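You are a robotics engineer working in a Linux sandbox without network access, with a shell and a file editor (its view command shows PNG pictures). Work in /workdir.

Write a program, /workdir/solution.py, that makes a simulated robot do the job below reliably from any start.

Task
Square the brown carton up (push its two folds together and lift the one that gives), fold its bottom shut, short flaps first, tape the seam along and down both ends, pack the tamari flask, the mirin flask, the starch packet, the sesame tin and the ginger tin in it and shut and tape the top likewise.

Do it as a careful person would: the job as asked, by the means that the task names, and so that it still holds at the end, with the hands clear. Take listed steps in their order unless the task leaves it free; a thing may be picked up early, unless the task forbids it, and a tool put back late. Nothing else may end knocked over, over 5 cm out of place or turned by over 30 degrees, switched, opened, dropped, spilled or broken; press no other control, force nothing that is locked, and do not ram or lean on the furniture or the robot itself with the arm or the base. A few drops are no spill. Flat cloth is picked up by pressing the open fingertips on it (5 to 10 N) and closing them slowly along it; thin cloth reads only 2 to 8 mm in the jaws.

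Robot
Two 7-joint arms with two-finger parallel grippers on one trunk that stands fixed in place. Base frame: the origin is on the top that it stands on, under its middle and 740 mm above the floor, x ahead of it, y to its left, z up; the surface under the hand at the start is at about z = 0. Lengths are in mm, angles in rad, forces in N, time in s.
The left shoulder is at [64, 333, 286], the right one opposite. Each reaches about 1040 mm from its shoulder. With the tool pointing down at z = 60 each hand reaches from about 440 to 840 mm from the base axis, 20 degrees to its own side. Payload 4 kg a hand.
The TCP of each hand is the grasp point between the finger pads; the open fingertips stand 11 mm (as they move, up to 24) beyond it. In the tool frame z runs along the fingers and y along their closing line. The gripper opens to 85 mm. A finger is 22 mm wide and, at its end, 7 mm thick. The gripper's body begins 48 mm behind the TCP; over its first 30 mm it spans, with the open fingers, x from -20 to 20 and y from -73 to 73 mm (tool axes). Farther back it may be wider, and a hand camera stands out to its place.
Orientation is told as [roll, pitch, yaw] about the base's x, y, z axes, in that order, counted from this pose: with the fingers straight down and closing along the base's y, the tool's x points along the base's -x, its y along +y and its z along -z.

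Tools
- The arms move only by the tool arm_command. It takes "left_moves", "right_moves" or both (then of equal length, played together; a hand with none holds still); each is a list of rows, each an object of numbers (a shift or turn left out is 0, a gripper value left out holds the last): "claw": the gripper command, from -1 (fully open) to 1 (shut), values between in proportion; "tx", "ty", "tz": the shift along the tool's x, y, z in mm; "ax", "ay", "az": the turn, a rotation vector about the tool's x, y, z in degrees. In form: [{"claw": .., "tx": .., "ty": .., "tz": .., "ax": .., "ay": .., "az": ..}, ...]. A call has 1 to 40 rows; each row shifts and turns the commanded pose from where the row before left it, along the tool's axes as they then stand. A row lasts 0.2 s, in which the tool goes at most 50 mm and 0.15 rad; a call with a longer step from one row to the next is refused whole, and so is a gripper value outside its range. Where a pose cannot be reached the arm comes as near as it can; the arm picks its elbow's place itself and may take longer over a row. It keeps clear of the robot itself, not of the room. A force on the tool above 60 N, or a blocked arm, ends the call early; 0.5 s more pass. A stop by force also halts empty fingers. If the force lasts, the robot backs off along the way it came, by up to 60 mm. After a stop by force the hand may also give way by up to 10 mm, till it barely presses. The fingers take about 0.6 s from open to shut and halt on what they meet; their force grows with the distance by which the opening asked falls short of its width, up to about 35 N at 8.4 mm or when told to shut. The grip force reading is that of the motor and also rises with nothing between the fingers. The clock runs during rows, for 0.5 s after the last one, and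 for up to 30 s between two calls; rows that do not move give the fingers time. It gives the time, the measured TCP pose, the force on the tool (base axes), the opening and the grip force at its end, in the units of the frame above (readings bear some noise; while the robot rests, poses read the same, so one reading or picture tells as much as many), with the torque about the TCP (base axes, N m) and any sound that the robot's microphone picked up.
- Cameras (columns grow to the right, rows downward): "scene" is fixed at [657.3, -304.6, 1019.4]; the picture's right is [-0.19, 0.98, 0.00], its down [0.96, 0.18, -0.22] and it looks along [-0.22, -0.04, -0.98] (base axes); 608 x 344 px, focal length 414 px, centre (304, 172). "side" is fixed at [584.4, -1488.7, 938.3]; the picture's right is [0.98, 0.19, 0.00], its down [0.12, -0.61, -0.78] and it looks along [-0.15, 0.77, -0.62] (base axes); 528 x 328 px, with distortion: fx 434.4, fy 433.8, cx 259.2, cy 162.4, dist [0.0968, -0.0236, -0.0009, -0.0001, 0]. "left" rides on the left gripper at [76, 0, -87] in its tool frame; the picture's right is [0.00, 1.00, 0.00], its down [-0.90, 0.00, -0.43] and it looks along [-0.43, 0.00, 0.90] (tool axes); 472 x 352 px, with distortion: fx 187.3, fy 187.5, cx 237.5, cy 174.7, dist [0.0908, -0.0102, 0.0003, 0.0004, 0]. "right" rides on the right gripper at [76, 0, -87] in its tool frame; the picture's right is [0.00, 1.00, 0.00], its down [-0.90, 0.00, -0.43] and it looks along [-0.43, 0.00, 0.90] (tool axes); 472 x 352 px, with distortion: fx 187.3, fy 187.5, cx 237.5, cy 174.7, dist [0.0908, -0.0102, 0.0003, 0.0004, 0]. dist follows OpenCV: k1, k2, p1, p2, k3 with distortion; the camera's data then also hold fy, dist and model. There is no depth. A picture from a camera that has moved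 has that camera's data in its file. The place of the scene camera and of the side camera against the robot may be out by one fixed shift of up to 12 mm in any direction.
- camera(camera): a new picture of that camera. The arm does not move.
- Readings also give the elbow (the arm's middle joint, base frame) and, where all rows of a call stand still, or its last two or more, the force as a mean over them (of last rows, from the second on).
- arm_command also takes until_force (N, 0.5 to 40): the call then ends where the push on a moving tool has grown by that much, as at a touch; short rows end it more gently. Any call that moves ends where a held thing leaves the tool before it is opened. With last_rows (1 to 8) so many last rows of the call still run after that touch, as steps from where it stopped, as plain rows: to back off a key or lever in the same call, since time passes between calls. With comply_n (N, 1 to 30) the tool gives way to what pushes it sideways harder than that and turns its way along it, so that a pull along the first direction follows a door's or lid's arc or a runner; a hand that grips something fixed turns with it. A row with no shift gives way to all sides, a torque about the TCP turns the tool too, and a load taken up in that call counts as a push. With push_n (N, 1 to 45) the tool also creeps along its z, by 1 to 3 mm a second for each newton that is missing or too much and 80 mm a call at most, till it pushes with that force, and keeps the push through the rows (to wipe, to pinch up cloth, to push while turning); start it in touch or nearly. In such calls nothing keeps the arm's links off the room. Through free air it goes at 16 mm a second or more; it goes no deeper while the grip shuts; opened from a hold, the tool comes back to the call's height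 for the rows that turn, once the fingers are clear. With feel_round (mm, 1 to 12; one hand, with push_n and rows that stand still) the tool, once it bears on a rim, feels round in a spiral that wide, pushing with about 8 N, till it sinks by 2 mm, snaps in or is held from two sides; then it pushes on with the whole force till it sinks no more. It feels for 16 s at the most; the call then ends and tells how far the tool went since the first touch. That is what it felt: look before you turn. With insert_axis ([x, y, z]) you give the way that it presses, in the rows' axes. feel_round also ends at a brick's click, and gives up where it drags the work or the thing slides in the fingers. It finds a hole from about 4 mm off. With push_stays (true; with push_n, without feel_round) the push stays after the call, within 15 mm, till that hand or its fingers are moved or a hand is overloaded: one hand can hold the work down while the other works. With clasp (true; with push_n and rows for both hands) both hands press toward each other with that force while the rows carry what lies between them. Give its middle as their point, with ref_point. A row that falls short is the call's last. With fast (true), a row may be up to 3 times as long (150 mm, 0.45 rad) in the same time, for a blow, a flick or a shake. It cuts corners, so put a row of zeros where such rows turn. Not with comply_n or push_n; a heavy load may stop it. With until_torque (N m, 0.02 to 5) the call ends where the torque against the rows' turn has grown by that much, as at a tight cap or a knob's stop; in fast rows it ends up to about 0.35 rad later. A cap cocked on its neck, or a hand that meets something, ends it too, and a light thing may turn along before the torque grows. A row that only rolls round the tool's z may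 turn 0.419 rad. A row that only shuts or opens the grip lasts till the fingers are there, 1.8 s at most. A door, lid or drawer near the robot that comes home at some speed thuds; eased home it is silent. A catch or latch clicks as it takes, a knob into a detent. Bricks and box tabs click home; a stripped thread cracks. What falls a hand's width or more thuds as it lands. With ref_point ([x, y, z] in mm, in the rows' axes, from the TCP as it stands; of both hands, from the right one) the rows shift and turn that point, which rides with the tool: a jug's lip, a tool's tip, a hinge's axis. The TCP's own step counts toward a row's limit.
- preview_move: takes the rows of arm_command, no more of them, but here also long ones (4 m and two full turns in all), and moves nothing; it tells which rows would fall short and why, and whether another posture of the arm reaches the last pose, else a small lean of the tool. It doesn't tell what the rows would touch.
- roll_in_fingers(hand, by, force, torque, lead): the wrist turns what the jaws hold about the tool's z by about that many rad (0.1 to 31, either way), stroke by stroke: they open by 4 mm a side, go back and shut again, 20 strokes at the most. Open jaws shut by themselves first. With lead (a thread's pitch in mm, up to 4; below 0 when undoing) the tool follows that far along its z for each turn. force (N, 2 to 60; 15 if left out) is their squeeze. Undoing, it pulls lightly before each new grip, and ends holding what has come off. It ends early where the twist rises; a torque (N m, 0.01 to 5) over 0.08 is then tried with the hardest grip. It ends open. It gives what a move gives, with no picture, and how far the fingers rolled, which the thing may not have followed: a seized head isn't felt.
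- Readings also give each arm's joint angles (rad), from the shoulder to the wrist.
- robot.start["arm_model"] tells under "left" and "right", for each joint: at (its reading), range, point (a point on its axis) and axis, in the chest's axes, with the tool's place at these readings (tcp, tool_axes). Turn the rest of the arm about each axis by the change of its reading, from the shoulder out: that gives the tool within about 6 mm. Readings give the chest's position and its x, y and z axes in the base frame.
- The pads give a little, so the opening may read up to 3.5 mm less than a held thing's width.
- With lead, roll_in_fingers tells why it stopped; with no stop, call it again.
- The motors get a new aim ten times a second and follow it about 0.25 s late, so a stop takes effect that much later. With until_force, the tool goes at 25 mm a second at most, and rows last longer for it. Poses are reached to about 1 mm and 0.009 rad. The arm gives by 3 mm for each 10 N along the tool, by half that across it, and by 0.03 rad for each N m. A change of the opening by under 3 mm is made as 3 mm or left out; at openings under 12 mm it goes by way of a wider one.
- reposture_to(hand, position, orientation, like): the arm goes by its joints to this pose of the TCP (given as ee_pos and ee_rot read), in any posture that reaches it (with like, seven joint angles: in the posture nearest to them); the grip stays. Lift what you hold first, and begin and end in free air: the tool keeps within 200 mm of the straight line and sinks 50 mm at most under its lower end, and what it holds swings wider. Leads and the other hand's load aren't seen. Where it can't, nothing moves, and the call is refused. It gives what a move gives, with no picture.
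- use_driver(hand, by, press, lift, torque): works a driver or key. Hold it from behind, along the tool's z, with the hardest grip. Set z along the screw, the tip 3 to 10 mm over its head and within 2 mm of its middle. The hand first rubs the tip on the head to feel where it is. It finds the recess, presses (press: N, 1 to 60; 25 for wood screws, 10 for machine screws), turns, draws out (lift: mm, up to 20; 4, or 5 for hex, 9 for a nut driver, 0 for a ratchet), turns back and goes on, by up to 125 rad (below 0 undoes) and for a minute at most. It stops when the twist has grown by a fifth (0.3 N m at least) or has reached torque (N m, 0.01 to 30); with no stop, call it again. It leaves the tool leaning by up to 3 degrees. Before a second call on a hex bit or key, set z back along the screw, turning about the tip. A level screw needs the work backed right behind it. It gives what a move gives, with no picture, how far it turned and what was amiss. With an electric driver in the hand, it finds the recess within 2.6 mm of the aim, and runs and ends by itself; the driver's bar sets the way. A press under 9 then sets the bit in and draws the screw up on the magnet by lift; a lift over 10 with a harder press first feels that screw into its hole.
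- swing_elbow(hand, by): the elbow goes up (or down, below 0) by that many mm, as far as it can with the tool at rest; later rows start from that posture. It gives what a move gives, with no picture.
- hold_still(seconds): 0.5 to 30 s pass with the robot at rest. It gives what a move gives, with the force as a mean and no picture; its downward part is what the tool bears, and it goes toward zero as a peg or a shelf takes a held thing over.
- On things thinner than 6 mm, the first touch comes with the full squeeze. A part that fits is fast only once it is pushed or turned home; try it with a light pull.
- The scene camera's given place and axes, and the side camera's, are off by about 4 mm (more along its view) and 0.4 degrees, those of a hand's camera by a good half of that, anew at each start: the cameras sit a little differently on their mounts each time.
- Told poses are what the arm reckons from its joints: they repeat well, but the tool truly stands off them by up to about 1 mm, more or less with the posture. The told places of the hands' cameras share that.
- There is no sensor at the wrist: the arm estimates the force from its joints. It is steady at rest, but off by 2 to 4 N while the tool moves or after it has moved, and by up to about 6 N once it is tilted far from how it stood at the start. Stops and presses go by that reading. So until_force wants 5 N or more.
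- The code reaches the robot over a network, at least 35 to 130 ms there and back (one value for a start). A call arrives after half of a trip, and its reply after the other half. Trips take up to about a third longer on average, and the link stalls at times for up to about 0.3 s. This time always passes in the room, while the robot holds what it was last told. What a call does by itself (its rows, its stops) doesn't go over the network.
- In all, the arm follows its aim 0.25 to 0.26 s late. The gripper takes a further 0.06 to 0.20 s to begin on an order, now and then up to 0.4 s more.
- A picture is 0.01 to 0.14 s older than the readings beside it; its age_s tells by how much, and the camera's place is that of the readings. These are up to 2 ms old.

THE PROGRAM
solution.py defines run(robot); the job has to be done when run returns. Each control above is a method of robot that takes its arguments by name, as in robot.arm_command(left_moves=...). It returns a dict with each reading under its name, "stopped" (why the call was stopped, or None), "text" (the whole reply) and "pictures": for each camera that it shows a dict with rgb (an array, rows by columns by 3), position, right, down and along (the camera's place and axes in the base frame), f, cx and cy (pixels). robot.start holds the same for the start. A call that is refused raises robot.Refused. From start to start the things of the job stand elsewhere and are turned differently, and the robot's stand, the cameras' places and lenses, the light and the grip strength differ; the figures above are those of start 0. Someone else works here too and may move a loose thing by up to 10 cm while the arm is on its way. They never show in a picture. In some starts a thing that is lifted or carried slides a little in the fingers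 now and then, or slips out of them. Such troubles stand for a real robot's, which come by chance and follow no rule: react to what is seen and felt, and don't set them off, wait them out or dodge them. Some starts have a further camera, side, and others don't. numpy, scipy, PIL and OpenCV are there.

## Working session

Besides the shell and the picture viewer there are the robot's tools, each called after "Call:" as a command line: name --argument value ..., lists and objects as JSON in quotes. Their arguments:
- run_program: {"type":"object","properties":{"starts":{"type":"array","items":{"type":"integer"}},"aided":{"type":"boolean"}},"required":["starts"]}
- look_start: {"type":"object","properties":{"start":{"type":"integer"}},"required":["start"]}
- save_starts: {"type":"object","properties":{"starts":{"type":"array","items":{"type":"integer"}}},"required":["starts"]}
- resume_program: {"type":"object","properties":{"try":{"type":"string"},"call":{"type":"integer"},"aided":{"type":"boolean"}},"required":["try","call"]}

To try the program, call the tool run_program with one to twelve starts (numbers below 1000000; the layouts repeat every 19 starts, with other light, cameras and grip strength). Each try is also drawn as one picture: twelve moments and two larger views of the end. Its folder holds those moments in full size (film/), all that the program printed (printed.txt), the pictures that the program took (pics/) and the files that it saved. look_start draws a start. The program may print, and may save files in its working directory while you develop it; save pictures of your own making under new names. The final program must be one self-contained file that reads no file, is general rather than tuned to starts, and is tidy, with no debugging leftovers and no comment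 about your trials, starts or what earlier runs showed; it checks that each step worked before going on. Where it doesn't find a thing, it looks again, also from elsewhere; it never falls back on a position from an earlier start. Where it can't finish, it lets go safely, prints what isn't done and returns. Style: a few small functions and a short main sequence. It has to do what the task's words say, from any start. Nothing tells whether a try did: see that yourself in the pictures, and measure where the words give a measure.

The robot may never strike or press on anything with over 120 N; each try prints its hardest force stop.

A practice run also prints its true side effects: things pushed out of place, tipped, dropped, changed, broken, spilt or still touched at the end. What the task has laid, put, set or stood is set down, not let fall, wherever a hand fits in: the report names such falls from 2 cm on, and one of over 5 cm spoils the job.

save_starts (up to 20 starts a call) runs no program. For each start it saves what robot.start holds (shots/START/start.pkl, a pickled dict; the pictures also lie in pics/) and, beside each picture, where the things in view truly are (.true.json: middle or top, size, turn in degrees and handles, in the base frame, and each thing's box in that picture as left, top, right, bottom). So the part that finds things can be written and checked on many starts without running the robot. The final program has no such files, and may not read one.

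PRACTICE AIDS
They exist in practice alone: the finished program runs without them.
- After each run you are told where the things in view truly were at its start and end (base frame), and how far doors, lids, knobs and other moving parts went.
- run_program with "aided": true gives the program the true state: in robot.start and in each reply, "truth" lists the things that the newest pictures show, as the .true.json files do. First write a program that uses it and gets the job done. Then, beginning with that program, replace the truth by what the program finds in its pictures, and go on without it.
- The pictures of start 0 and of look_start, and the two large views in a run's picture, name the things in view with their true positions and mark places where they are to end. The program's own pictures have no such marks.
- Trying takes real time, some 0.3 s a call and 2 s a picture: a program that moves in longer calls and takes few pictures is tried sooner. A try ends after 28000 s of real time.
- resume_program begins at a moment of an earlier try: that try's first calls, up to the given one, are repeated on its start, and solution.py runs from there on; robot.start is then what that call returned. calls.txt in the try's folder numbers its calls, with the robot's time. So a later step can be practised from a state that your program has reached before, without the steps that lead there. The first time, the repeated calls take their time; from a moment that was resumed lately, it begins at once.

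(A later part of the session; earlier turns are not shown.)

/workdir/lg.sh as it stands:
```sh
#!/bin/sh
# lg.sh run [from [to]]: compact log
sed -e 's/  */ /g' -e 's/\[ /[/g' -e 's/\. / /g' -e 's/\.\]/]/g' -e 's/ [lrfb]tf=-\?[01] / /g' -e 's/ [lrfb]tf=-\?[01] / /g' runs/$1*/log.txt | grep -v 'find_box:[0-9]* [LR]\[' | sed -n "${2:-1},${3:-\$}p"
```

Call:
run_program --starts '[190,192,195,196,197,199,203,206]' --aided true

```text
start 190: the program ran to its end; ended at 311 s after 138 calls; force stops 0; side effects: none; picture: runs/075_start190/film.png
truly, at the start (base frame, mm): brown carton middle [523.0, -475.0, 2.0], turned -57.0 degrees; tamari flask middle [268.0, -482.0, 17.0], turned 43.0 degrees; brown carton inside top [488.0, -498.0, 74.0], turned -57.0 degrees; mirin flask middle [250.0, -356.0, 17.0], turned -156.0 degrees; starch packet middle [463.0, -264.0, 18.0], turned 158.0 degrees; sesame tin middle [423.0, -347.0, 19.0], turned 56.0 degrees; ginger tin middle [330.0, -392.0, 20.0], turned -159.0 degrees; brown carton back bottom flap middle [528.0, -638.0, 11.0], turned to 0.0 degrees (shut 90.0, open 0.0); brown carton front bottom flap middle [453.0, -520.0, 2.0], turned to 0.0 degrees (shut 90.0, open 0.0); brown carton left bottom flap middle [440.0, -493.0, 8.0], turned to 0.0 degrees (shut 90.0, open 0.0); brown carton right bottom flap middle [548.0, -661.0, 4.0], turned to -0.0 degrees (shut 90.0, open 0.0); brown carton back wall middle [599.0, -592.0, 11.0], turned to 178.0 degrees (shut 90.0, open 0.0); brown carton left wall middle [507.0, -449.0, 8.0], turned to 2.0 degrees (shut 90.0, open 0.0); brown carton right wall middle [615.0, -618.0, 4.0], turned to 2.0 degrees (shut 90.0, open 0.0); carton leaflet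 middle [702.0, -287.0, 133.0], turned -45.0 degrees; brown carton left top flap middle [574.0, -406.0, 8.0], turned to 0.0 degrees (shut 90.0, open 0.0)
truly, at the end (base frame, mm): brown carton middle [170.0, -227.0, 119.0], turned -127.0 degrees; tamari flask middle [268.0, -482.0, 17.0], turned 43.0 degrees; brown carton inside top [227.0, -271.0, 161.0], turned -127.0 degrees; mirin flask middle [258.0, -384.0, 17.0], turned -136.0 degrees; starch packet middle [463.0, -264.0, 18.0], turned 158.0 degrees; sesame tin middle [423.0, -347.0, 19.0], turned 56.0 degrees; ginger tin middle [330.0, -392.0, 20.0], turned -159.0 degrees; brown carton left bottom flap middle [267.0, -218.0, 163.0], turned to 89.8 degrees (shut 90.0, open 0.0); brown carton back bottom flap middle [256.0, -293.0, 167.0], turned to 89.6 degrees (shut 90.0, open 0.0); brown carton front bottom flap middle [199.0, -249.0, 167.0], turned to 90.1 degrees (shut 90.0, open 0.0); brown carton left wall middle [289.0, -189.0, 119.0], turned to 89.8 degrees (shut 90.0, open 0.0); brown carton right bottom flap middle [188.0, -324.0, 163.0], turned to 89.8 degrees (shut 90.0, open 0.0); brown carton back wall middle [285.0, -314.0, 119.0], turned to 90.2 degrees (shut 90.0, open 0.0); brown carton right wall middle [166.0, -352.0, 119.0], turned to 89.8 degrees (shut 90.0, open 0.0); brown carton left top flap middle [289.0, -189.0, 39.0], turned to -0.0 degrees (shut 90.0, open 0.0); brown carton back top flap middle [284.0, -314.0, 35.0], turned to 1.6 degrees (shut 90.0, open 0.0)
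truly, parts that move: brown carton back bottom flap turns from 90 (shut) to 0 (open) degrees: 0 at the start, -59.7 to 90.3 on the way, 89.6 at the end; brown carton front bottom flap turns from 90 (shut) to 0 (open) degrees: 0 at the start, -3.1 to 90.4 on the way, 90.1 at the end; brown carton left bottom flap turns from 90 (shut) to 0 (open) degrees: 0 at the start, 0 to 129.9 on the way, 89.8 at the end; brown carton right bottom flap turns from 90 (shut) to 0 (open) degrees: -0 at the start, -0.1 to 130.4 on the way, 89.8 at the end; brown carton back wall turns from 90 (shut) to 0 (open) degrees: 178 at the start, 45.7 to 178 on the way, 90.2 at the end; brown carton left wall turns from 90 (shut) to 0 (open) degrees: 2 at the start, 2 to 134.3 on the way, 89.8 at the end; brown carton right wall turns from 90 (shut) to 0 (open) degrees: 2 at the start, 2 to 134.3 on the way, 89.8 at the end; brown carton left top flap turns from 90 (shut) to 0 (open) degrees: 0 at the start, 0 to 0 on the way, -0 at the end
Trying again: cannot find the standing carton.
Stopped: cannot find the standing carton. Not done: shutting and taping its bottom, turning it over, packing it, shutting and taping its top, putting the tape gun back.
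done

start 192: the program ran to its end; ended at 1064 s after 445 calls; force stops 0; side effects: none; picture: runs/075_start192/film.png
truly, at the start (base frame, mm): brown carton middle [477.0, -697.0, 2.0], turned -41.0 degrees; tamari flask middle [335.0, -547.0, 17.0], turned -66.0 degrees; brown carton inside top [450.0, -728.0, 74.0], turned -41.0 degrees; mirin flask middle [315.0, -410.0, 17.0], turned 115.0 degrees; starch packet middle [429.0, -491.0, 18.0], turned 138.0 degrees; sesame tin middle [404.0, -359.0, 19.0], turned 169.0 degrees; ginger tin middle [549.0, -486.0, 20.0], turned 151.0 degrees; brown carton left top flap middle [507.0, -616.0, 8.0], turned to 0.0 degrees (shut 90.0, open 0.0); brown carton left wall middle [455.0, -677.0, 8.0], turned to 2.0 degrees (shut 90.0, open 0.0); brown carton front top flap middle [532.0, -633.0, 2.0], turned to 0.0 degrees (shut 90.0, open 0.0); brown carton left bottom flap middle [402.0, -737.0, 8.0], turned to 0.0 degrees (shut 90.0, open 0.0); brown carton front bottom flap middle [422.0, -760.0, 2.0], turned to 0.0 degrees (shut 90.0, open 0.0); carton leaflet middle [765.0, -362.0, 133.0], turned -43.0 degrees
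truly, at the end (base frame, mm): brown carton middle [164.0, -317.0, 50.0], turned 82.0 degrees; tamari flask middle [255.0, -246.0, 24.0], turned 171.0 degrees; brown carton inside top [235.0, -327.0, 8.0], turned 82.0 degrees; mirin flask middle [248.0, -294.0, 24.0], turned -9.0 degrees; starch packet middle [235.0, -393.0, 25.0], turned -6.0 degrees; sesame tin middle [198.0, -330.0, 23.0], turned -91.0 degrees; ginger tin middle [271.0, -343.0, 24.0], turned -90.0 degrees; brown carton right top flap middle [245.0, -262.0, 94.0], turned to 89.7 degrees (shut 90.0, open 0.0); brown carton back top flap middle [271.0, -333.0, 99.0], turned to 88.6 degrees (shut 90.0, open 0.0); brown carton front top flap middle [199.0, -322.0, 98.0], turned to 90.0 degrees (shut 90.0, open 0.0); brown carton right wall middle [250.0, -227.0, 50.0], turned to 90.2 degrees (shut 90.0, open 0.0); brown carton left top flap middle [226.0, -393.0, 94.0], turned to 89.7 degrees (shut 90.0, open 0.0); brown carton back wall middle [306.0, -338.0, 50.0], turned to 89.8 degrees (shut 90.0, open 0.0)
truly, parts that move: brown carton left top flap turns from 90 (shut) to 0 (open) degrees: 0 at the start, -0.6 to 129.6 on the way, 89.7 at the end; brown carton left wall turns from 90 (shut) to 0 (open) degrees: 2 at the start, 2 to 134.8 on the way, 90.2 at the end; brown carton front top flap turns from 90 (shut) to 0 (open) degrees: 0 at the start, -52.3 to 91 on the way, 90 at the end; brown carton left bottom flap turns from 90 (shut) to 0 (open) degrees: 0 at the start, 0 to 131.1 on the way, 89.7 at the end; brown carton front bottom flap turns from 90 (shut) to 0 (open) degrees: 0 at the start, -3.2 to 90.4 on the way, 90 at the end; brown carton back wall turns from 90 (shut) to 0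 (open) degrees: 178 at the start, 45.2 to 178 on the way, 89.8 at the end; brown carton back bottom flap turns from 90 (shut) to 0 (open) degrees: 0 at the start, -58.7 to 90.3 on the way, 90 at the end; brown carton back top flap turns from 90 (shut) to 0 (open) degrees: 0 at the start, -53.8 to 90.3 on the way, 88.6 at the end
Trying again: the tape does not hold the seam.
Trying again: a move was refused: it found no way there; nothing moved.
Trying again: a move was refused: it found no way there; nothing moved.
#257 put:1154 stopped in row 13 (right hand): the force on the tool changed by as much as was asked; the commanded pose now lies on the row's line, as far along as the tool got
#398 run_tape:987 stopped in row 11 (left hand): the held thing left the tool; the commanded pose is now the measured one
Trying again: cannot find the standing carton.
Stopped: cannot find the standing carton. Not done: shutting and taping its top, putting the tape gun back.
done

start 195: the program ran to its end; ended at 688 s after 300 calls; force stops 0; side effects: none; picture: runs/075_start195/film.png
truly, at the start (base frame, mm): tamari flask middle [261.0, -511.0, 17.0], turned -32.0 degrees; brown carton inside top [409.0, -588.0, 74.0], turned -45.0 degrees; mirin flask middle [419.0, -318.0, 17.0], turned -132.0 degrees; starch packet middle [351.0, -393.0, 18.0], turned 141.0 degrees; sesame tin middle [409.0, -222.0, 19.0], turned -140.0 degrees; ginger tin middle [354.0, -294.0, 20.0], turned 160.0 degrees; brown carton front top flap middle [498.0, -499.0, 2.0], turned to 0.0 degrees (shut 90.0, open 0.0); brown carton left top flap middle [474.0, -480.0, 8.0], turned to 0.0 degrees (shut 90.0, open 0.0); brown carton left wall middle [418.0, -537.0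, 8.0], turned to 2.0 degrees (shut 90.0, open 0.0); brown carton back top flap middle [597.0, -598.0, 11.0], turned to 0.0 degrees (shut 90.0, open 0.0); brown carton back wall middle [538.0, -657.0, 11.0], turned to 178.0 degrees (shut 90.0, open 0.0); brown carton right top flap middle [616.0, -622.0, 4.0], turned to -0.0 degrees (shut 90.0, open 0.0); brown carton right wall middle [559.0, -678.0, 4.0], turned to 2.0 degrees (shut 90.0, open 0.0); brown carton left bottom flap middle [361.0, -593.0, 8.0], turned to 0.0 degrees (shut 90.0, open 0.0); brown carton front bottom flap middle [380.0, -617.0, 2.0], turned to 0.0 degrees (shut 90.0, open 0.0); brown carton back bottom flap middle [479.0, -716.0, 11.0], turned to 0.0 degrees (shut 90.0, open 0.0)
truly, at the end (base frame, mm): brown carton middle [200.0, -78.0, 119.0], turned -108.0 degrees; tamari flask middle [261.0, -511.0, 17.0], turned -32.0 degrees; brown carton inside top [269.0, -101.0, 161.0], turned -108.0 degrees; mirin flask middle [419.0, -318.0, 17.0], turned -132.0 degrees; starch packet middle [351.0, -393.0, 18.0], turned 141.0 degrees; sesame tin middle [409.0, -222.0, 19.0], turned -140.0 degrees; ginger tin middle [354.0, -294.0, 20.0], turned 160.0 degrees; brown carton left bottom flap middle [290.0, -38.0, 163.0], turned to 90.0 degrees (shut 90.0, open 0.0); brown carton left wall middle [301.0, -4.0, 119.0], turned to 90.1 degrees (shut 90.0, open 0.0); brown carton front bottom flap middle [234.0, -90.0, 167.0], turned to 90.3 degrees (shut 90.0, open 0.0); brown carton back bottom flap middle [303.0, -112.0, 167.0], turned to 90.3 degrees (shut 90.0, open 0.0); brown carton right bottom flap middle [248.0, -163.0, 163.0], turned to 90.0 degrees (shut 90.0, open 0.0); brown carton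 back wall middle [337.0, -123.0, 119.0], turned to 89.9 degrees (shut 90.0, open 0.0); brown carton right wall middle [237.0, -197.0, 119.0], turned to 90.1 degrees (shut 90.0, open 0.0); brown carton left top flap middle [301.0, -4.0, 39.0], turned to -0.1 degrees (shut 90.0, open 0.0); brown carton front top flap middle [201.0, -79.0, 35.0], turned to 0.9 degrees (shut 90.0, open 0.0)
truly, parts that move: brown carton front top flap turns from 90 (shut) to 0 (open) degrees: 0 at the start, -1.6 to 5.4 on the way, 0.9 at the end; brown carton left top flap turns from 90 (shut) to 0 (open) degrees: 0 at the start, -0.1 to 0 on the way, -0.1 at the end; brown carton left wall turns from 90 (shut) to 0 (open) degrees: 2 at the start, 2 to 134.4 on the way, 90.1 at the end; brown carton back top flap turns from 90 (shut) to 0 (open) degrees: 0 at the start, -5.7 to 2.2 on the way, 0.9 at the end; brown carton back wall turns from 90 (shut) to 0 (open) degrees: 178 at the start, 45.6 to 178 on the way, 89.9 at the end; brown carton right top flap turns from 90 (shut) to 0 (open) degrees: -0 at the start, -1 to 0.4 on the way, -0.7 at the end; brown carton right wall turns from 90 (shut) to 0 (open) degrees: 2 at the start, 2 to 134.4 on the way, 90.1 at the end; brown carton left bottom flap turns from 90 (shut) to 0 (open) degrees: 0 at the start, 0 to 129.3 on the way, 90 at the end
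#14 raise_flap:722 stopped in row 1 (right hand): the held thing left the tool; the commanded pose is now the measured one
#116 run_tape:1002 stopped in row 3 (left hand): the held thing left the tool; the commanded pose is now the measured one
#122 stow_gun:963 stopped in row 10 (right hand): the force on the tool changed by as much as was asked; the commanded pose now lies on the row's line, as far along as the tool got
Trying again: the tape does not hold the seam.
#171 run_tape:1002 stopped in row 3 (left hand): the held thing left the tool; the commanded pose is now the measured one
Trying again: the tape does not hold the seam.
#226 run_tape:1002 stopped in row 3 (left hand): the held thing left the tool; the commanded pose is now the measured one
Trying again: the tape does not hold the seam.
#281 run_tape:1002 stopped in row 3 (left hand): the held thing left the tool; the commanded pose is now the measured one
#287 stow_gun:963 stopped in row 10 (right hand): the force on the tool changed by as much as was asked; the commanded pose now lies on the row's line, as far along as the tool got
Stopped: the tape does not hold the seam. Not done: shutting and taping its bottom, turning it over, packing it, shutting and taping its top, putting the tape gun back.
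done

start 196: the program ran to its end; ended at 1295 s after 539 calls; force stops 0; side effects: none; picture: runs/075_start196/film.png
truly, at the start (base frame, mm): tamari flask middle [251.0, -516.0, 17.0], turned -25.0 degrees; brown carton inside top [500.0, -589.0, 74.0], turned 41.0 degrees; mirin flask middle [324.0, -426.0, 17.0], turned 67.0 degrees; starch packet middle [461.0, -280.0, 18.0], turned -63.0 degrees; sesame tin middle [282.0, -327.0, 19.0], turned -79.0 degrees; ginger tin middle [411.0, -368.0, 20.0], turned 96.0 degrees; brown carton left wall middle [450.0, -577.0, 8.0], turned to 2.0 degrees (shut 90.0, open 0.0); brown carton left top flap middle [397.0, -516.0, 8.0], turned to 0.0 degrees (shut 90.0, open 0.0); brown carton front top flap middle [417.0, -494.0, 2.0], turned to 0.0 degrees (shut 90.0, open 0.0); brown carton left bottom flap middle [502.0, -637.0, 8.0], turned to 0.0 degrees (shut 90.0, open 0.0); brown carton back wall middle [578.0, -465.0, 11.0], turned to 178.0 degrees (shut 90.0, open 0.0); brown carton front bottom flap middle [528.0, -620.0, 2.0], turned to 0.0 degrees (shut 90.0, open 0.0); brown carton back top flap middle [523.0, -402.0, 11.0], turned to 0.0 degrees (shut 90.0, open 0.0); brown carton back bottom flap middle [633.0, -528.0, 11.0], turned to 0.0 degrees (shut 90.0, open 0.0); brown carton right top flap middle [548.0, -385.0, 4.0], turned to -0.0 degrees (shut 90.0, open 0.0); carton leaflet middle [676.0, -256.0, 133.0], turned -51.0 degrees
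truly, at the end (base frame, mm): brown carton middle [210.0, -57.0, 50.0], turned 76.0 degrees; tamari flask middle [306.0, 3.0, 24.0], turned 165.0 degrees; brown carton inside top [279.0, -75.0, 8.0], turned 76.0 degrees; mirin flask middle [296.0, -45.0, 24.0], turned 165.0 degrees; starch packet middle [273.0, -143.0, 25.0], turned 165.0 degrees; sesame tin middle [244.0, -74.0, 23.0], turned -20.0 degrees; ginger tin middle [313.0, -96.0, 25.0], turned 162.0 degrees; red tape gun middle [727.0, -678.0, 29.0], turned 35.0 degrees; brown carton right top flap middle [295.0, -12.0, 94.0], turned to 90.0 degrees (shut 90.0, open 0.0); brown carton front top flap middle [244.0, -66.0, 98.0], turned to 90.3 degrees (shut 90.0, open 0.0); brown carton back top flap middle [314.0, -86.0, 98.0], turned to 90.3 degrees (shut 90.0, open 0.0); chicken chunk middle [891.0, -870.0, 20.0], turned -163.0 degrees; skewer brace middle [963.0, -802.0, 7.0], turned 15.0 degrees; brown carton right wall middle [304.0, 23.0, 50.0], turned to 90.8 degrees (shut 90.0, open 0.0); chicken chunk middle [840.0, -921.0, 20.0], turned 135.0 degrees; brown carton left top flap middle [263.0, -140.0, 94.0], turned to 90.0 degrees (shut 90.0, open 0.0)
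truly, parts that move: brown carton left wall turns from 90 (shut) to 0 (open) degrees: 2 at the start, 2 to 134.1 on the way, 90.8 at the end; brown carton left top flap turns from 90 (shut) to 0 (open) degrees: 0 at the start, -1.5 to 129.4 on the way, 90 at the end; brown carton front top flap turns from 90 (shut) to 0 (open) degrees: 0 at the start, -54.6 to 91.1 on the way, 90.3 at the end; brown carton left bottom flap turns from 90 (shut) to 0 (open) degrees: 0 at the start, -1.4 to 130.5 on the way, 89.7 at the end; brown carton back wall turns from 90 (shut) to 0 (open) degrees: 178 at the start, 45.9 to 178 on the way, 89.2 at the end; brown carton front bottom flap turns from 90 (shut) to 0 (open) degrees: 0 at the start, -2.4 to 90.4 on the way, 90 at the end; brown carton back top flap turns from 90 (shut) to 0 (open) degrees: 0 at the start, -52.7 to 90.4 on the way, 90.3 at the end; brown carton back bottom flap turns from 90 (shut) to 0 (open) degrees: 0 at the start, -79.8 to 90.4 on the way, 90 at the end
Trying again: the flap is not between the fingers.
#134 stow_gun:963 stopped in row 10 (right hand): the force on the tool changed by as much as was asked; the commanded pose now lies on the row's line, as far along as the tool got
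Trying again: the tape does not hold the seam.
Trying again: the tape does not hold the seam.
Trying again: the tape does not hold the seam.
The carton is packed and taped shut.
done

start 197: the program ran to its end; ended at 330 s after 147 calls; force stops 0; side effects: none; picture: runs/075_start197/film.png
truly, at the start (base frame, mm): brown carton middle [439.0, -558.0, 2.0], turned -45.0 degrees; tamari flask middle [227.0, -487.0, 17.0], turned -42.0 degrees; brown carton inside top [409.0, -588.0, 74.0], turned -45.0 degrees; mirin flask middle [280.0, -434.0, 17.0], turned -49.0 degrees; starch packet middle [335.0, -376.0, 18.0], turned -40.0 degrees; sesame tin middle [484.0, -279.0, 19.0], turned 156.0 degrees; ginger tin middle [515.0, -415.0, 20.0], turned 119.0 degrees; brown carton left wall middle [418.0, -537.0, 8.0], turned to 2.0 degrees (shut 90.0, open 0.0); brown carton left bottom flap middle [361.0, -593.0, 8.0], turned to 0.0 degrees (shut 90.0, open 0.0); brown carton front bottom flap middle [380.0, -617.0, 2.0], turned to 0.0 degrees (shut 90.0, open 0.0); brown carton back wall middle [538.0, -657.0, 11.0], turned to 178.0 degrees (shut 90.0, open 0.0); brown carton back bottom flap middle [479.0, -716.0, 11.0], turned to 0.0 degrees (shut 90.0, open 0.0); brown carton left top flap middle [474.0, -480.0, 8.0], turned to 0.0 degrees (shut 90.0, open 0.0); brown carton front top flap middle [498.0, -499.0, 2.0], turned to 0.0 degrees (shut 90.0, open 0.0); brown carton right wall middle [559.0, -678.0, 4.0], turned to 2.0 degrees (shut 90.0, open 0.0); brown carton back top flap middle [597.0, -598.0, 11.0], turned to 0.0 degrees (shut 90.0, open 0.0)
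truly, at the end (base frame, mm): brown carton middle [122.0, -310.0, 119.0], turned -101.0 degrees; tamari flask middle [227.0, -487.0, 17.0], turned -42.0 degrees; brown carton inside top [193.0, -323.0, 161.0], turned -101.0 degrees; mirin flask middle [286.0, -464.0, 17.0], turned -20.0 degrees; starch packet middle [335.0, -376.0, 18.0], turned -40.0 degrees; sesame tin middle [484.0, -279.0, 19.0], turned 156.0 degrees; ginger tin middle [516.0, -415.0, 20.0], turned 119.0 degrees; brown carton left bottom flap middle [205.0, -258.0, 163.0], turned to 89.7 degrees (shut 90.0, open 0.0); brown carton back bottom flap middle [228.0, -329.0, 169.0], turned to 87.4 degrees (shut 90.0, open 0.0); brown carton left wall middle [212.0, -223.0, 119.0], turned to 90.3 degrees (shut 90.0, open 0.0); brown carton front bottom flap middle [157.0, -316.0, 167.0], turned to 89.9 degrees (shut 90.0, open 0.0); brown carton back wall middle [263.0, -336.0, 119.0], turned to 89.7 degrees (shut 90.0, open 0.0); brown carton right bottom flap middle [180.0, -388.0, 163.0], turned to 89.7 degrees (shut 90.0, open 0.0); brown carton left top flap middle [212.0, -222.0, 39.0], turned to -0.2 degrees (shut 90.0, open 0.0); brown carton right wall middle [174.0, -423.0, 119.0], turned to 90.3 degrees (shut 90.0, open 0.0); brown carton back top flap middle [263.0, -336.0, 35.0], turned to 0.8 degrees (shut 90.0, open 0.0)
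truly, parts that move: brown carton left wall turns from 90 (shut) to 0 (open) degrees: 2 at the start, 2 to 134.1 on the way, 90.3 at the end; brown carton left bottom flap turns from 90 (shut) to 0 (open) degrees: 0 at the start, 0 to 131 on the way, 89.7 at the end; brown carton front bottom flap turns from 90 (shut) to 0 (open) degrees: 0 at the start, -3.6 to 90.3 on the way, 89.9 at the end; brown carton back wall turns from 90 (shut) to 0 (open) degrees: 178 at the start, 45.9 to 178 on the way, 89.7 at the end; brown carton back bottom flap turns from 90 (shut) to 0 (open) degrees: 0 at the start, -59.3 to 90.3 on the way, 87.4 at the end; brown carton left top flap turns from 90 (shut) to 0 (open) degrees: 0 at the start, -0.2 to 0 on the way, -0.2 at the end; brown carton front top flap turns from 90 (shut) to 0 (open) degrees: 0 at the start, 0 to 5.5 on the way, 0.6 at the end; brown carton right wall turns from 90 (shut) to 0 (open) degrees: 2 at the start, 2 to 134.1 on the way, 90.3 at the end
#87 slide_gun:918 stopped in row 7 (right hand): the held thing left the tool; the commanded pose is now the measured one
Trying again: cannot find the standing carton.
Stopped: cannot find the standing carton. Not done: shutting and taping its bottom, turning it over, packing it, shutting and taping its top, putting the tape gun back.
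done

start 199: the program ran to its end; ended at 281 s after 120 calls; force stops 0; side effects: none; picture: runs/075_start199/film.png
truly, at the start (base frame, mm): brown carton middle [467.0, -435.0, 2.0], turned -39.0 degrees; tamari flask middle [189.0, -460.0, 17.0], turned -4.0 degrees; brown carton inside top [440.0, -467.0, 74.0], turned -39.0 degrees; mirin flask middle [361.0, -193.0, 17.0], turned 130.0 degrees; starch packet middle [309.0, -357.0, 18.0], turned 25.0 degrees; sesame tin middle [455.0, -243.0, 19.0], turned -157.0 degrees; ginger tin middle [366.0, -292.0, 20.0], turned -138.0 degrees; brown carton back bottom flap middle [522.0, -588.0, 11.0], turned to 0.0 degrees (shut 90.0, open 0.0); brown carton right bottom flap middle [548.0, -604.0, 4.0], turned to -0.0 degrees (shut 90.0, open 0.0); brown carton front bottom flap middle [414.0, -500.0, 2.0], turned to 0.0 degrees (shut 90.0, open 0.0); brown carton left bottom flap middle [393.0, -478.0, 8.0], turned to 0.0 degrees (shut 90.0, open 0.0); carton leaflet middle [682.0, -237.0, 133.0], turned -50.0 degrees; brown carton back wall middle [575.0, -523.0, 11.0], turned to 178.0 degrees (shut 90.0, open 0.0); brown carton left wall middle [443.0, -416.0, 8.0], turned to 2.0 degrees (shut 90.0, open 0.0); red tape gun middle [639.0, -713.0, 29.0], turned 46.0 degrees; brown carton back top flap middle [628.0, -458.0, 11.0], turned to 0.0 degrees (shut 90.0, open 0.0)
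truly, at the end (base frame, mm): brown carton middle [414.0, -96.0, 163.0], turned -141.0 degrees; tamari flask middle [189.0, -460.0, 17.0], turned -4.0 degrees; brown carton inside top [436.0, -140.0, 96.0], turned -141.0 degrees; mirin flask middle [374.0, -210.0, 17.0], turned 135.0 degrees; starch packet middle [309.0, -357.0, 18.0], turned 25.0 degrees; sesame tin middle [455.0, -243.0, 19.0], turned -157.0 degrees; ginger tin middle [366.0, -292.0, 20.0], turned -138.0 degrees; brown carton front top flap middle [360.0, -32.0, 156.0], turned to -0.9 degrees (shut 90.0, open 0.0); brown carton right wall middle [331.0, -172.0, 109.0], turned to 89.9 degrees (shut 90.0, open 0.0); brown carton front bottom flap middle [442.0, -139.0, 132.0], turned to 90.3 degrees (shut 90.0, open 0.0); brown carton right bottom flap middle [386.0, -183.0, 107.0], turned to 89.9 degrees (shut 90.0, open 0.0); brown carton right top flap middle [279.0, -111.0, 102.0], turned to -1.2 degrees (shut 90.0, open 0.0); brown carton left top flap middle [436.0, 16.0, 69.0], turned to -0.1 degrees (shut 90.0, open 0.0); brown carton back bottom flap middle [437.0, -151.0, 61.0], turned to 90.3 degrees (shut 90.0, open 0.0); brown carton left bottom flap middle [488.0, -101.0, 86.0], turned to 89.9 degrees (shut 90.0, open 0.0); brown carton left wall middle [487.0, -45.0, 76.0], turned to 89.9 degrees (shut 90.0, open 0.0)
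truly, parts that move: brown carton back bottom flap turns from 90 (shut) to 0 (open) degrees: 0 at the start, -60.3 to 90.3 on the way, 90.3 at the end; brown carton right bottom flap turns from 90 (shut) to 0 (open) degrees: -0 at the start, -0 to 130.8 on the way, 89.9 at the end; brown carton front bottom flap turns from 90 (shut) to 0 (open) degrees: 0 at the start, -3.5 to 91.4 on the way, 90.3 at the end; brown carton left bottom flap turns from 90 (shut) to 0 (open) degrees: 0 at the start, 0 to 130.2 on the way, 89.9 at the end; brown carton back wall turns from 90 (shut) to 0 (open) degrees: 178 at the start, 46.2 to 178 on the way, 90.1 at the end; brown carton left wall turns from 90 (shut) to 0 (open) degrees: 2 at the start, 2 to 133.8 on the way, 89.9 at the end; brown carton back top flap turns from 90 (shut) to 0 (open) degrees: 0 at the start, -5.1 to 5.3 on the way, 5.3 at the end; brown carton front top flap turns from 90 (shut) to 0 (open) degrees: 0 at the start, -1 to 6.2 on the way, -0.9 at the end
Trying again: the tape gun slipped in the fingers.
#108 back_off:660 out of reach
Stopped: cannot find the standing carton. Not done: shutting and taping its bottom, turning it over, packing it, shutting and taping its top, putting the tape gun back.
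done

start 203: the program ran to its end; ended at 1064 s after 423 calls; force stops 0; side effects: none; picture: runs/075_start203/film.png
truly, at the start (base frame, mm): tamari flask middle [196.0, -507.0, 17.0], turned 125.0 degrees; brown carton inside top [412.0, -620.0, 74.0], turned -37.0 degrees; mirin flask middle [268.0, -446.0, 17.0], turned -67.0 degrees; starch packet middle [303.0, -303.0, 18.0], turned 167.0 degrees; sesame tin middle [360.0, -411.0, 19.0], turned -144.0 degrees; ginger tin middle [477.0, -327.0, 20.0], turned 138.0 degrees; brown carton front top flap middle [487.0, -519.0, 2.0], turned to 0.0 degrees (shut 90.0, open 0.0); brown carton left top flap middle [461.0, -504.0, 8.0], turned to 0.0 degrees (shut 90.0, open 0.0); brown carton back top flap middle [599.0, -602.0, 11.0], turned to 0.0 degrees (shut 90.0, open 0.0); brown carton left wall middle [413.0, -568.0, 8.0], turned to 2.0 degrees (shut 90.0, open 0.0); brown carton back wall middle [549.0, -670.0, 11.0], turned to 178.0 degrees (shut 90.0, open 0.0); brown carton left bottom flap middle [365.0, -632.0, 8.0], turned to 0.0 degrees (shut 90.0, open 0.0); brown carton front bottom flap middle [387.0, -653.0, 2.0], turned to 0.0 degrees (shut 90.0, open 0.0); brown carton back bottom flap middle [499.0, -737.0, 11.0], turned to 0.0 degrees (shut 90.0, open 0.0); red tape gun middle [737.0, -687.0, 29.0], turned 46.0 degrees; carton leaflet middle [690.0, -295.0, 133.0], turned -43.0 degrees
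truly, at the end (base frame, mm): brown carton middle [211.0, -59.0, 50.0], turned 76.0 degrees; tamari flask middle [307.0, 3.0, 24.0], turned -14.0 degrees; brown carton inside top [280.0, -77.0, 8.0], turned 76.0 degrees; mirin flask middle [298.0, -47.0, 24.0], turned 165.0 degrees; starch packet middle [274.0, -143.0, 25.0], turned -13.0 degrees; sesame tin middle [243.0, -79.0, 24.0], turned -41.0 degrees; ginger tin middle [322.0, -97.0, 24.0], turned -133.0 degrees; red tape gun middle [736.0, -689.0, 29.0], turned 46.0 degrees; brown carton right top flap middle [297.0, -13.0, 94.0], turned to 90.0 degrees (shut 90.0, open 0.0); brown carton front top flap middle [246.0, -68.0, 98.0], turned to 90.3 degrees (shut 90.0, open 0.0); brown carton back top flap middle [316.0, -85.0, 98.0], turned to 90.3 degrees (shut 90.0, open 0.0); chicken chunk middle [891.0, -870.0, 20.0], turned -163.0 degrees; skewer brace middle [963.0, -802.0, 7.0], turned 15.0 degrees; brown carton right wall middle [306.0, 22.0, 50.0], turned to 89.6 degrees (shut 90.0, open 0.0); chicken chunk middle [840.0, -921.0, 20.0], turned 135.0 degrees; brown carton left top flap middle [264.0, -141.0, 94.0], turned to 90.0 degrees (shut 90.0, open 0.0)
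truly, parts that move: brown carton front top flap turns from 90 (shut) to 0 (open) degrees: 0 at the start, -55.1 to 91.2 on the way, 90.3 at the end; brown carton left top flap turns from 90 (shut) to 0 (open) degrees: 0 at the start, 0 to 129.1 on the way, 90 at the end; brown carton back top flap turns from 90 (shut) to 0 (open) degrees: 0 at the start, -52.4 to 90.3 on the way, 90.3 at the end; brown carton left wall turns from 90 (shut) to 0 (open) degrees: 2 at the start, 2 to 134.4 on the way, 89.6 at the end; brown carton back wall turns from 90 (shut) to 0 (open) degrees: 178 at the start, 45.6 to 178 on the way, 90.4 at the end; brown carton left bottom flap turns from 90 (shut) to 0 (open) degrees: 0 at the start, 0 to 130.3 on the way, 89.7 at the end; brown carton front bottom flap turns from 90 (shut) to 0 (open) degrees: 0 at the start, -2.9 to 90.4 on the way, 90 at the end; brown carton back bottom flap turns from 90 (shut) to 0 (open) degrees: 0 at the start, -63.3 to 90.4 on the way, 90 at the end
#14 raise_flap:722 stopped in row 1 (right hand): the held thing left the tool; the commanded pose is now the measured one
Trying again: the tape does not hold the seam.
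#404 stow_gun:963 stopped in row 10 (right hand): the force on the tool changed by as much as was asked; the commanded pose now lies on the row's line, as far along as the tool got
The carton is packed and taped shut.
done

start 206: the program ran to its end; ended at 562 s after 252 calls; force stops 0; side effects: none; picture: runs/075_start206/film.png
truly, at the start (base frame, mm): tamari flask middle [179.0, -423.0, 17.0], turned 146.0 degrees; brown carton inside top [402.0, -610.0, 74.0], turned -59.0 degrees; mirin flask middle [292.0, -426.0, 17.0], turned -53.0 degrees; starch packet middle [363.0, -367.0, 18.0], turned -59.0 degrees; sesame tin middle [287.0, -304.0, 19.0], turned -45.0 degrees; ginger tin middle [490.0, -398.0, 20.0], turned -13.0 degrees; brown carton left wall middle [422.0, -563.0, 8.0], turned to 2.0 degrees (shut 90.0, open 0.0); brown carton left top flap middle [490.0, -521.0, 8.0], turned to 0.0 degrees (shut 90.0, open 0.0); brown carton front top flap middle [509.0, -545.0, 2.0], turned to 0.0 degrees (shut 90.0, open 0.0); brown carton left bottom flap middle [354.0, -604.0, 8.0], turned to 0.0 degrees (shut 90.0, open 0.0); brown carton back wall middle [511.0, -708.0, 11.0], turned to 178.0 degrees (shut 90.0, open 0.0); brown carton front bottom flap middle [366.0, -632.0, 2.0], turned to 0.0 degrees (shut 90.0, open 0.0); brown carton back top flap middle [582.0, -664.0, 11.0], turned to 0.0 degrees (shut 90.0, open 0.0); brown carton back bottom flap middle [439.0, -751.0, 11.0], turned to 0.0 degrees (shut 90.0, open 0.0); brown carton right wall middle [526.0, -733.0, 4.0], turned to 2.0 degrees (shut 90.0, open 0.0); brown carton right bottom flap middle [458.0, -775.0, 4.0], turned to -0.0 degrees (shut 90.0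, open 0.0)
truly, at the end (base frame, mm): brown carton middle [214.0, -50.0, 119.0], turned -103.0 degrees; tamari flask middle [179.0, -423.0, 17.0], turned 146.0 degrees; brown carton inside top [284.0, -66.0, 161.0], turned -103.0 degrees; mirin flask middle [292.0, -426.0, 17.0], turned -53.0 degrees; starch packet middle [363.0, -367.0, 18.0], turned -59.0 degrees; sesame tin middle [287.0, -304.0, 19.0], turned -45.0 degrees; ginger tin middle [490.0, -398.0, 20.0], turned -13.0 degrees; brown carton left bottom flap middle [299.0, -2.0, 163.0], turned to 90.0 degrees (shut 90.0, open 0.0); brown carton right bottom flap middle [269.0, -131.0, 163.0], turned to 90.0 degrees (shut 90.0, open 0.0); brown carton back bottom flap middle [319.0, -75.0, 167.0], turned to 90.3 degrees (shut 90.0, open 0.0); brown carton front bottom flap middle [249.0, -58.0, 167.0], turned to 90.3 degrees (shut 90.0, open 0.0); brown carton left wall middle [307.0, 33.0, 119.0], turned to 89.8 degrees (shut 90.0, open 0.0); brown carton right wall middle [261.0, -166.0, 119.0], turned to 89.8 degrees (shut 90.0, open 0.0); brown carton back wall middle [354.0, -83.0, 119.0], turned to 90.2 degrees (shut 90.0, open 0.0); brown carton left top flap middle [307.0, 33.0, 39.0], turned to -0.0 degrees (shut 90.0, open 0.0); brown carton right top flap middle [261.0, -166.0, 39.0], turned to 0.1 degrees (shut 90.0, open 0.0)
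truly, parts that move: brown carton left wall turns from 90 (shut) to 0 (open) degrees: 2 at the start, 2 to 134.5 on the way, 89.8 at the end; brown carton left top flap turns from 90 (shut) to 0 (open) degrees: 0 at the start, 0 to 0 on the way, -0 at the end; brown carton front top flap turns from 90 (shut) to 0 (open) degrees: 0 at the start, -4.7 to 5.3 on the way, -1.3 at the end; brown carton left bottom flap turns from 90 (shut) to 0 (open) degrees: 0 at the start, -0.1 to 131.2 on the way, 90 at the end; brown carton back wall turns from 90 (shut) to 0 (open) degrees: 178 at the start, 45.5 to 178 on the way, 90.2 at the end; brown carton front bottom flap turns from 90 (shut) to 0 (open) degrees: 0 at the start, -3 to 90.5 on the way, 90.3 at the end; brown carton back top flap turns from 90 (shut) to 0 (open) degrees: 0 at the start, -4.8 to 2.2 on the way, 1.2 at the end; brown carton back bottom flap turns from 90 (shut) to 0 (open) degrees: 0 at the start, -61.2 to 90.3 on the way, 90.3 at the end
#115 run_tape:1002 stopped in row 3 (left hand): the held thing left the tool; the commanded pose is now the measured one
Trying again: the tape does not hold the seam.
#159 run_tape:989 stopped in row 3 (left hand): the held thing left the tool; the commanded pose is now the measured one
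#171 run_tape:1002 stopped in row 3 (left hand): the held thing left the tool; the commanded pose is now the measured one
Trying again: the tape does not hold the seam.
#226 run_tape:1002 stopped in row 3 (left hand): the held thing left the tool; the commanded pose is now the measured one
Trying again: the tape does not hold the seam.
Stopped: a move was refused: it found no way there; nothing moved. Not done: shutting and taping its bottom, turning it over, packing it, shutting and taping its top, putting the tape gun back.
done
```

```bash
cd /workdir; for s in 190 197 199; do echo "== $s"; ./lg.sh 075_start$s | tail -48 | cut -c1-170 | grep -v 'back_off'; done
```

```text
== 190
#68 174s fold_long_flaps:873 R[283 168 281] e1 F[-0.5 -0.4 0 ] w85.1 
#69 176s fold_long_flaps:874 R[369 243 269] e1 F[0.1 -0.9 0.1] w0.0 
#70 181s fold_long_flaps:876 R[264 187 194] e4 F[-0.2 -1.3 10 ] w0.0 
#71 183s fold_long_flaps:878 L[270 94 190] e1 F[-3.1 1 3.7] w66.0 
#72 184s fold_long_flaps:878 L[270 95 188] e5 F[-3.7 1.1 9.2] w66.5 
#73 186s fold_long_flaps:879 R[282 197 304] e1 F[-0.6 0.1 -1.4] w0.0 
 #76 find_box:639 locate_box q0.52 [243.1 144.5 118.6] [90 90 88 88] err [0.5 -1 -0.4] [0 0 -2 -2] [[180.3 108.2 119 ] yaw -61.0 tilt 90 bbf=90 btf=2 bw=92 fbf=90 lbf=90 
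#77 199s survey:599 R[341 101 368] e0 F[-0.1 0.4 0.8] w84.9 
#78 208s survey:604 R[925 -123 358] e1 F[-0.1 0.1 1 ] w84.9 
#80 209s survey:604 R[905 -57 288] e0 F[-0.5 0.4 0.3] w84.9 
 #81 survey:607 locate q0.53 tape gun [1010.8 7.7 80.6] False 
#82 211s fetch_gun:933 R[905 -57 288] e0 F[-0.4 0.2 0.3] w84.9 
#83 213s close_in:622 R[1010 -87 141] e1 F[-1.1 0.8 1.1] w84.9 
 #84 close_in:623 locate q0.63 tape gun [1010.1 7.9 79.9] err [-1.3 0.2 -0.1] 
#85 214s fetch_gun:936 R[1011 -86 72] e0 F[0.4 -0.2 0.4] w54.7 
#86 217s fetch_gun:937 R[1017 -48 25] e1 F[-0.4 0.2 1.1] w54.7 
#87 218s fetch_gun:938 R[1017 -49 26] e0 F[-0.6 -0.2 0.8] w22.1 
#88 220s fetch_gun:942 R[1017 -49 45] e1 F[-0 0.6 -3.2] w22.1 
#89 222s fetch_gun:943 R[818 -74 196] e1 F[-0.5 -0.2 -3.2] w22.1 
 #90 gun_grasp:949 locate_held_gun q0.67 [-55.3 -17 25.8] a39.4 [-56.7 -17 25.3] a38.9
#91 227s run_tape:984 R[181 252 428] e1 F[0.4 -1.1 -4.1] w22.1 
 #92 gun_grasp:949 locate_held_gun q0.77 [-55.2 -17 25.1] a39.5 [-55.2 -17 26.4] a39.5
#93 229s run_tape:986 R[177 260 323] e0 F[-0.6 1.1 -4.6] w22.1 
#94 232s run_tape:987 R[188 238 324] e2 F[-3 4.5 -4.4] w22.1 heard: rip 
#95 237s run_tape:988 R[211 196 377] e6 F[-3.3 5.7 5 ] w26.9 heard: rip, rip 
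#96 238s run_tape:989 L[130 126 251] e1 F[0.8 -1.3 -1.3] w85.1 
 #97 gun_grasp:949 locate_held_gun q0.67 [-56.7 -17 22.9] a37.4 [-57.2 -17 25.7] a36.8
#98 242s run_tape:991 R[286 51 351] e1 F[-1.6 2.1 -3.9] w22.1 heard: snap 
 #99 gun_grasp:949 locate_held_gun q0.68 [-57.3 -17 24 ] a36.9 [-57.3 -17 25.8] a36.8
#100 246s run_tape:993 R[354 -73 297] e3 F[-2 4.8 -0.6] w22.8 heard: rip 
#101 249s run_tape:994 L[219 180 176] e1 F[0.8 0.3 -0.8] w85.1 
#102 253s run_tape:995 R[369 -99 285] e3 F[-0.8 -0.4 4.4] w25.3 heard: rip 
#103 254s run_tape:997 R[366 -92 285] e0 F[0 -1.7 4.1] w25.3 
#104 256s run_tape:998 R[359 -78 254] e0 F[-0.2 0.5 5.7] w29.2 
#105 260s run_tape:1000 R[324 -14 309] e4 F[-0.2 0.9 0 ] w28.3 heard: snap 
#106 263s run_tape:1001 R[366 -93 402] e6 F[-1.8 -0.2 -5.2] w22.1 heard: rip 
#107 264s run_tape:1002 L[184 161 332] e0 F[0.4 -0.4 -1 ] w85.1 
#108 266s stow_gun:959 R[521 40 300] e1 F[0.8 0.4 -3.1] w22.1 heard: snap 
#109 268s stow_gun:960 R[817 -76 196] e1 F[-0.4 0.4 -4.8] w22.1 
 #110 gun_grasp:949 locate_held_gun q0.50 [-63.2 -17 27.1] a25.8 [-63.3 -17 24.7] a26.8
#111 271s stow_gun:962 R[1016 -58 52] e1 F[-0.3 -0.7 -3.6] w22.1 
#112 274s stow_gun:963 R[1017 -58 26] e2 F[-1.3 -1 -0.3] w22.1 
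#113 275s stow_gun:965 R[1016 -57 24] e0 F[-0.4 0.3 0.8] w55.2 
#114 276s stow_gun:966 R[988 -83 195] e1 F[-0.5 0.1 -0.6] w55.2 
 #120 find_box:639 locate_box q0.21 None None [[280.7 -40.3 119 ] yaw -82.0 tilt 90 bbf=90 btf=2 bw=90 fbf=90 lbf=90 lw=90 rbf=90 rw=90]
 #126 find_box:639 locate_box q0.25 None None [[280.7 -40.3 119 ] yaw -82.0 tilt 90 bbf=90 btf=2 bw=90 fbf=90 lbf=90 lw=90 rbf=90 rw=90]
 #132 find_box:639 locate_box q0.24 None None [[280.7 -40.3 119 ] yaw -82.0 tilt 90 bbf=90 btf=2 bw=90 fbf=90 lbf=90 lw=90 rbf=90 rw=90]
 #138 find_box:639 locate_box q0.18 None None [[280.7 -40.3 119 ] yaw -82.0 tilt 90 bbf=90 btf=2 bw=90 fbf=90 lbf=90 lw=90 rbf=90 rw=90]
== 197
#80 206s survey:604 R[906 -58 288] e0 F[0.9 1.3 1.1] w85.1 
 #81 survey:607 locate q0.44 tape gun [1049.4 -44.2 90.2] False 
#82 208s slide_gun:911 R[906 -58 288] e0 F[0.5 1.3 1.3] w85.1 
#83 214s close_in:622 R[1055 -6 202] e0 F[-1.6 0.4 -0.4] w85.1 
 #84 close_in:623 locate q0.69 tape gun [1049.7 -44.9 89.9] err [0.4 -0.3 -0.1] 
#85 215s slide_gun:916 R[1056 -7 90] e3 F[-1.1 1.1 1.9] w70.3 
#86 217s slide_gun:917 R[1057 -7 72] e10 F[-4.2 -0.2 10.3] w71.7 
#87 219s slide_gun:918 R[1027 -1 72] e0 F[1.1 0.1 0.9] w70.3 stopped in row 7 (right hand): the held thing left the tool; the commanded pose is now the measured one
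#88 222s slide_gun:918 R[964 12 72] e12 F[4.3 -0.4 10.8] w71.7 
#89 223s slide_gun:919 R[958 13 200] e1 F[-0.4 0.8 -0.3] w85.1 
 #90 close_in:623 locate q0.66 tape gun [950.5 -26.5 90.3] err [0.3 -0.2 0.3] 
#91 224s fetch_gun:933 R[958 13 201] e1 F[-0.7 1.1 0.3] w85.1 
#92 231s close_in:622 R[968 -119 142] e0 F[0.1 1.5 0.8] w85.1 
 #93 close_in:623 locate q0.52 tape gun [950 -26.2 90 ] err [0.6 0.4 -0 ] 
#94 232s fetch_gun:936 R[967 -119 72] e1 F[-0.1 0.6 1.1] w55.2 
#95 235s fetch_gun:937 R[967 -81 25] e0 F[-0.5 0.1 0.2] w55.2 
#96 237s fetch_gun:938 R[967 -81 26] e0 F[-0.1 -0.1 0.8] w22.1 
#97 238s fetch_gun:942 R[967 -81 46] e1 F[0.8 2.3 -3.1] w22.1 
#98 239s fetch_gun:943 R[815 -76 196] e2 F[0.4 0.4 -4.6] w22.1 
 #99 gun_grasp:949 locate_held_gun q0.71 [-53.7 -17 24 ] a39.4 [-55 -17 25.4] a39.5
#100 244s run_tape:984 R[179 249 428] e1 F[1 -0.1 -5.5] w22.1 
 #101 gun_grasp:949 locate_held_gun q0.84 [-54.4 -17 24.8] a38.9 [-54 -17 25.2] a39.6
#102 246s run_tape:986 R[175 257 322] e1 F[1.8 1.5 -4.9] w22.1 
#103 249s run_tape:987 R[187 236 323] e3 F[-1.9 5.6 -4.9] w22.1 heard: rip 
#104 253s run_tape:988 R[209 194 372] e3 F[-3 6.6 -0.6] w24.4 heard: rip, rip 
#105 255s run_tape:989 L[126 123 249] e3 F[1.8 -2.2 -1 ] w85.1 
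 #106 gun_grasp:949 locate_held_gun q0.73 [-54.3 -17 23.4] a39.0 [-54.8 -17 25.3] a38.1
#107 259s run_tape:991 R[284 51 348] e1 F[1.8 2.7 -3.8] w22.1 
 #108 gun_grasp:949 locate_held_gun q0.71 [-53.3 -17 22 ] a39.5 [-54.5 -17 25.2] a38.7
#109 263s run_tape:993 R[349 -75 293] e1 F[1.4 2.1 -3.7] w22.1 
#110 266s run_tape:994 L[217 177 173] e3 F[-0.6 -1.3 -1.2] w85.1 
#111 269s run_tape:995 R[363 -100 281] e2 F[0.5 2.1 1.4] w22.1 
#112 271s run_tape:997 R[358 -91 280] e0 F[4 -0.9 -4.2] w22.1 heard: snap 
#113 273s run_tape:998 R[350 -77 253] e0 F[2.3 2.9 7 ] w22.1 
#114 276s run_tape:1000 R[317 -15 303] e6 F[1.6 -0.2 -5.1] w22.1 
#115 279s run_tape:1001 R[360 -96 398] e5 F[1.5 0.9 -5.8] w22.1 
#116 281s run_tape:1002 L[181 159 329] e3 F[0.4 0.7 -2.7] w85.1 
#117 282s stow_gun:959 R[520 40 300] e0 F[-0.6 -0.2 -3.6] w22.1 
#118 285s stow_gun:960 R[818 -76 197] e1 F[-0.1 1.5 -3.4] w22.1 
 #119 gun_grasp:949 locate_held_gun q0.72 [-55 -17 25.9] a38.3 [-55.1 -17 25.1] a38.8
#120 287s stow_gun:962 R[968 -81 53] e2 F[-0.4 1.1 -4 ] w22.1 
#121 291s stow_gun:963 R[967 -80 26] e3 F[1.3 1.3 -1.3] w22.1 
#122 292s stow_gun:965 R[967 -80 24] e1 F[0.5 1.1 0.7] w54.9 
#123 294s stow_gun:966 R[965 -116 193] e1 F[0.6 1.7 0.5] w54.9 
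 #129 find_box:639 locate_box q0.20 None None [[305.5 -132.9 119 ] yaw -56.0 tilt 90 bbf=87 bw=90 fbf=90 lbf=90 lw=90 rbf=90 rw=90]
 #135 find_box:639 locate_box q0.18 None None [[305.5 -132.9 119 ] yaw -56.0 tilt 90 bbf=87 bw=90 fbf=90 lbf=90 lw=90 rw=90]
 #141 find_box:639 locate_box q0.15 None None [[305.5 -132.9 119 ] yaw -56.0 tilt 90 bbf=87 bw=90 fbf=90 lbf=90 lw=90 rw=90]
 #147 find_box:639 locate_box q0.19 None None [[305.5 -132.9 119 ] yaw -56.0 tilt 90 bbf=87 bw=90 fbf=90 lbf=90 lw=90 rw=90]
== 199
#62 140s fold_long_flaps:864 L[177 254 369] e1 F[0.2 -0.9 -0.4] w0.0 R[341 102 369] e1 F[0.6 -1.1 -1.2] w85.1 
#63 149s fold_long_flaps:865 L[171 72 292] e1 F[1.3 -0.1 0.2] w0.0 
#64 150s fold_long_flaps:866 L[166 68 250] e1 F[0.8 -1.4 -0.2] w0.0 
#65 162s fold_long_flaps:868 R[285 163 282] e0 F[-0.8 -0.4 2 ] w85.1 
#66 164s fold_long_flaps:869 R[286 165 156] e5 F[2.3 0.3 14.7] w85.1 
#67 170s fold_long_flaps:871 L[230 103 194] e4 F[3.4 -0.7 6.7] w0.0 
#68 173s fold_long_flaps:873 R[286 163 281] e1 F[-0.2 -0.1 1 ] w85.1 
#69 175s fold_long_flaps:874 R[369 238 272] e1 F[0.7 -0.7 0.4] w0.0 
#70 179s fold_long_flaps:876 R[267 182 195] e4 F[-1.4 -1.7 13.1] w0.0 
#71 182s fold_long_flaps:878 L[274 91 190] e1 F[-3.3 -1.2 2.7] w66.0 
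#72 183s fold_long_flaps:878 L[275 90 189] e5 F[-3.3 -0.4 11.8] w66.7 
#73 184s fold_long_flaps:879 R[285 192 304] e1 F[-0.1 -0.5 0.8] w0.0 
 #76 find_box:639 locate_box q0.52 [244.4 139.4 119.8] [90 90 88 88] err [1.5 1 -0.2] [0 0 -2 -2] [[183.8 103.2 119 ] yaw -60.0 tilt 90 bbf=90 btf=2 bw=90 fbf=90 lbf=90 l
#77 197s survey:599 R[341 101 369] e0 F[-0.8 -0.1 1.3] w85.1 
#78 207s survey:604 R[925 -123 359] e1 F[-1.8 1.7 0.6] w85.1 
#80 208s survey:604 R[905 -57 288] e1 F[0.1 -0.6 2.6] w85.1 
 #81 survey:607 locate q0.55 tape gun [954.6 -49.9 90.7] False 
#82 209s fetch_gun:933 R[906 -58 288] e0 F[0.3 -0.7 2 ] w85.1 
#83 211s close_in:622 R[967 -141 142] e1 F[-0.9 0.2 0.7] w85.1 
 #84 close_in:623 locate q0.43 tape gun [955.3 -50.2 91 ] err [2.1 0.7 -0 ] 
#85 212s fetch_gun:936 R[974 -143 73] e1 F[-1.2 -0.9 0.6] w55.1 
#86 215s fetch_gun:937 R[974 -105 26] e0 F[-1.3 -0.6 1.6] w55.1 
#87 217s fetch_gun:938 R[974 -105 26] e1 F[-1.6 -0.4 2.3] w22.1 
#88 218s fetch_gun:942 R[973 -105 45] e1 F[0.6 -0.9 -3.2] w22.1 
#89 219s fetch_gun:943 R[817 -75 196] e0 F[-0.4 0.3 -2.8] w22.1 
 #90 gun_grasp:949 locate_held_gun q0.73 [-54 -17 26.5] a38.9 [-53 -17 26] a39.9
#91 224s run_tape:984 R[179 245 429] e1 F[-0.3 -0.1 -3.9] w22.1 
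 #92 gun_grasp:949 locate_held_gun q0.83 [-54.4 -17 25.1] a39.2 [-54.4 -17 25.2] a39.5
#93 226s run_tape:986 R[175 253 322] e0 F[-0.8 0.1 -3.3] w22.1 
#94 229s run_tape:987 R[187 232 323] e2 F[-3.8 5.1 -4.9] w22.4 heard: rip 
#95 233s run_tape:988 R[212 189 378] e8 F[-1.3 1.1 10.1] w24.8 heard: rip, rip 
#96 235s run_tape:989 L[131 118 252] e1 F[0.1 -0.8 -0.2] w84.8 heard: rip 
 #97 gun_grasp:949 locate_held_gun q0.37 False [-53.6 -17 26 ] a37.3
TROUBLE gun_grasp:950 the tape gun slipped in the fingers
#98 237s stow_gun:959 R[521 36 299] e5 F[-1 2 -2] w22.1 heard: snap 
#99 240s stow_gun:960 R[819 -81 202] e9 F[-1.4 -0.7 -4 ] w22.1 
 #100 gun_grasp:949 locate_held_gun q0.60 [-56.2 -17 21.3] a35.1 [-56.5 -17 22.8] a34.8
#101 243s stow_gun:962 R[977 -117 55] e14 F[0.6 0.4 -3.3] w22.1 
#102 246s stow_gun:963 R[977 -117 26] e15 F[-0.8 0.1 -1.2] w22.1 
#103 247s stow_gun:965 R[977 -118 27] e15 F[-0.7 -0.1 3.4] w54.8 
#104 249s stow_gun:966 R[961 -145 195] e11 F[-1.5 0.1 0.8] w54.8 
 #114 find_box:639 locate_box q0.16 None None [[360.6 224.9 163 ] yaw -96.0 tilt 169 bbf=90 fbf=90 lbf=90 lw=90 rbf=90 rw=90]
 #120 find_box:639 locate_box q0.19 None None [[360.6 224.9 163 ] yaw -96.0 tilt 169 bbf=90 fbf=90 lbf=90 lw=90 rbf=90 rw=90]
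```

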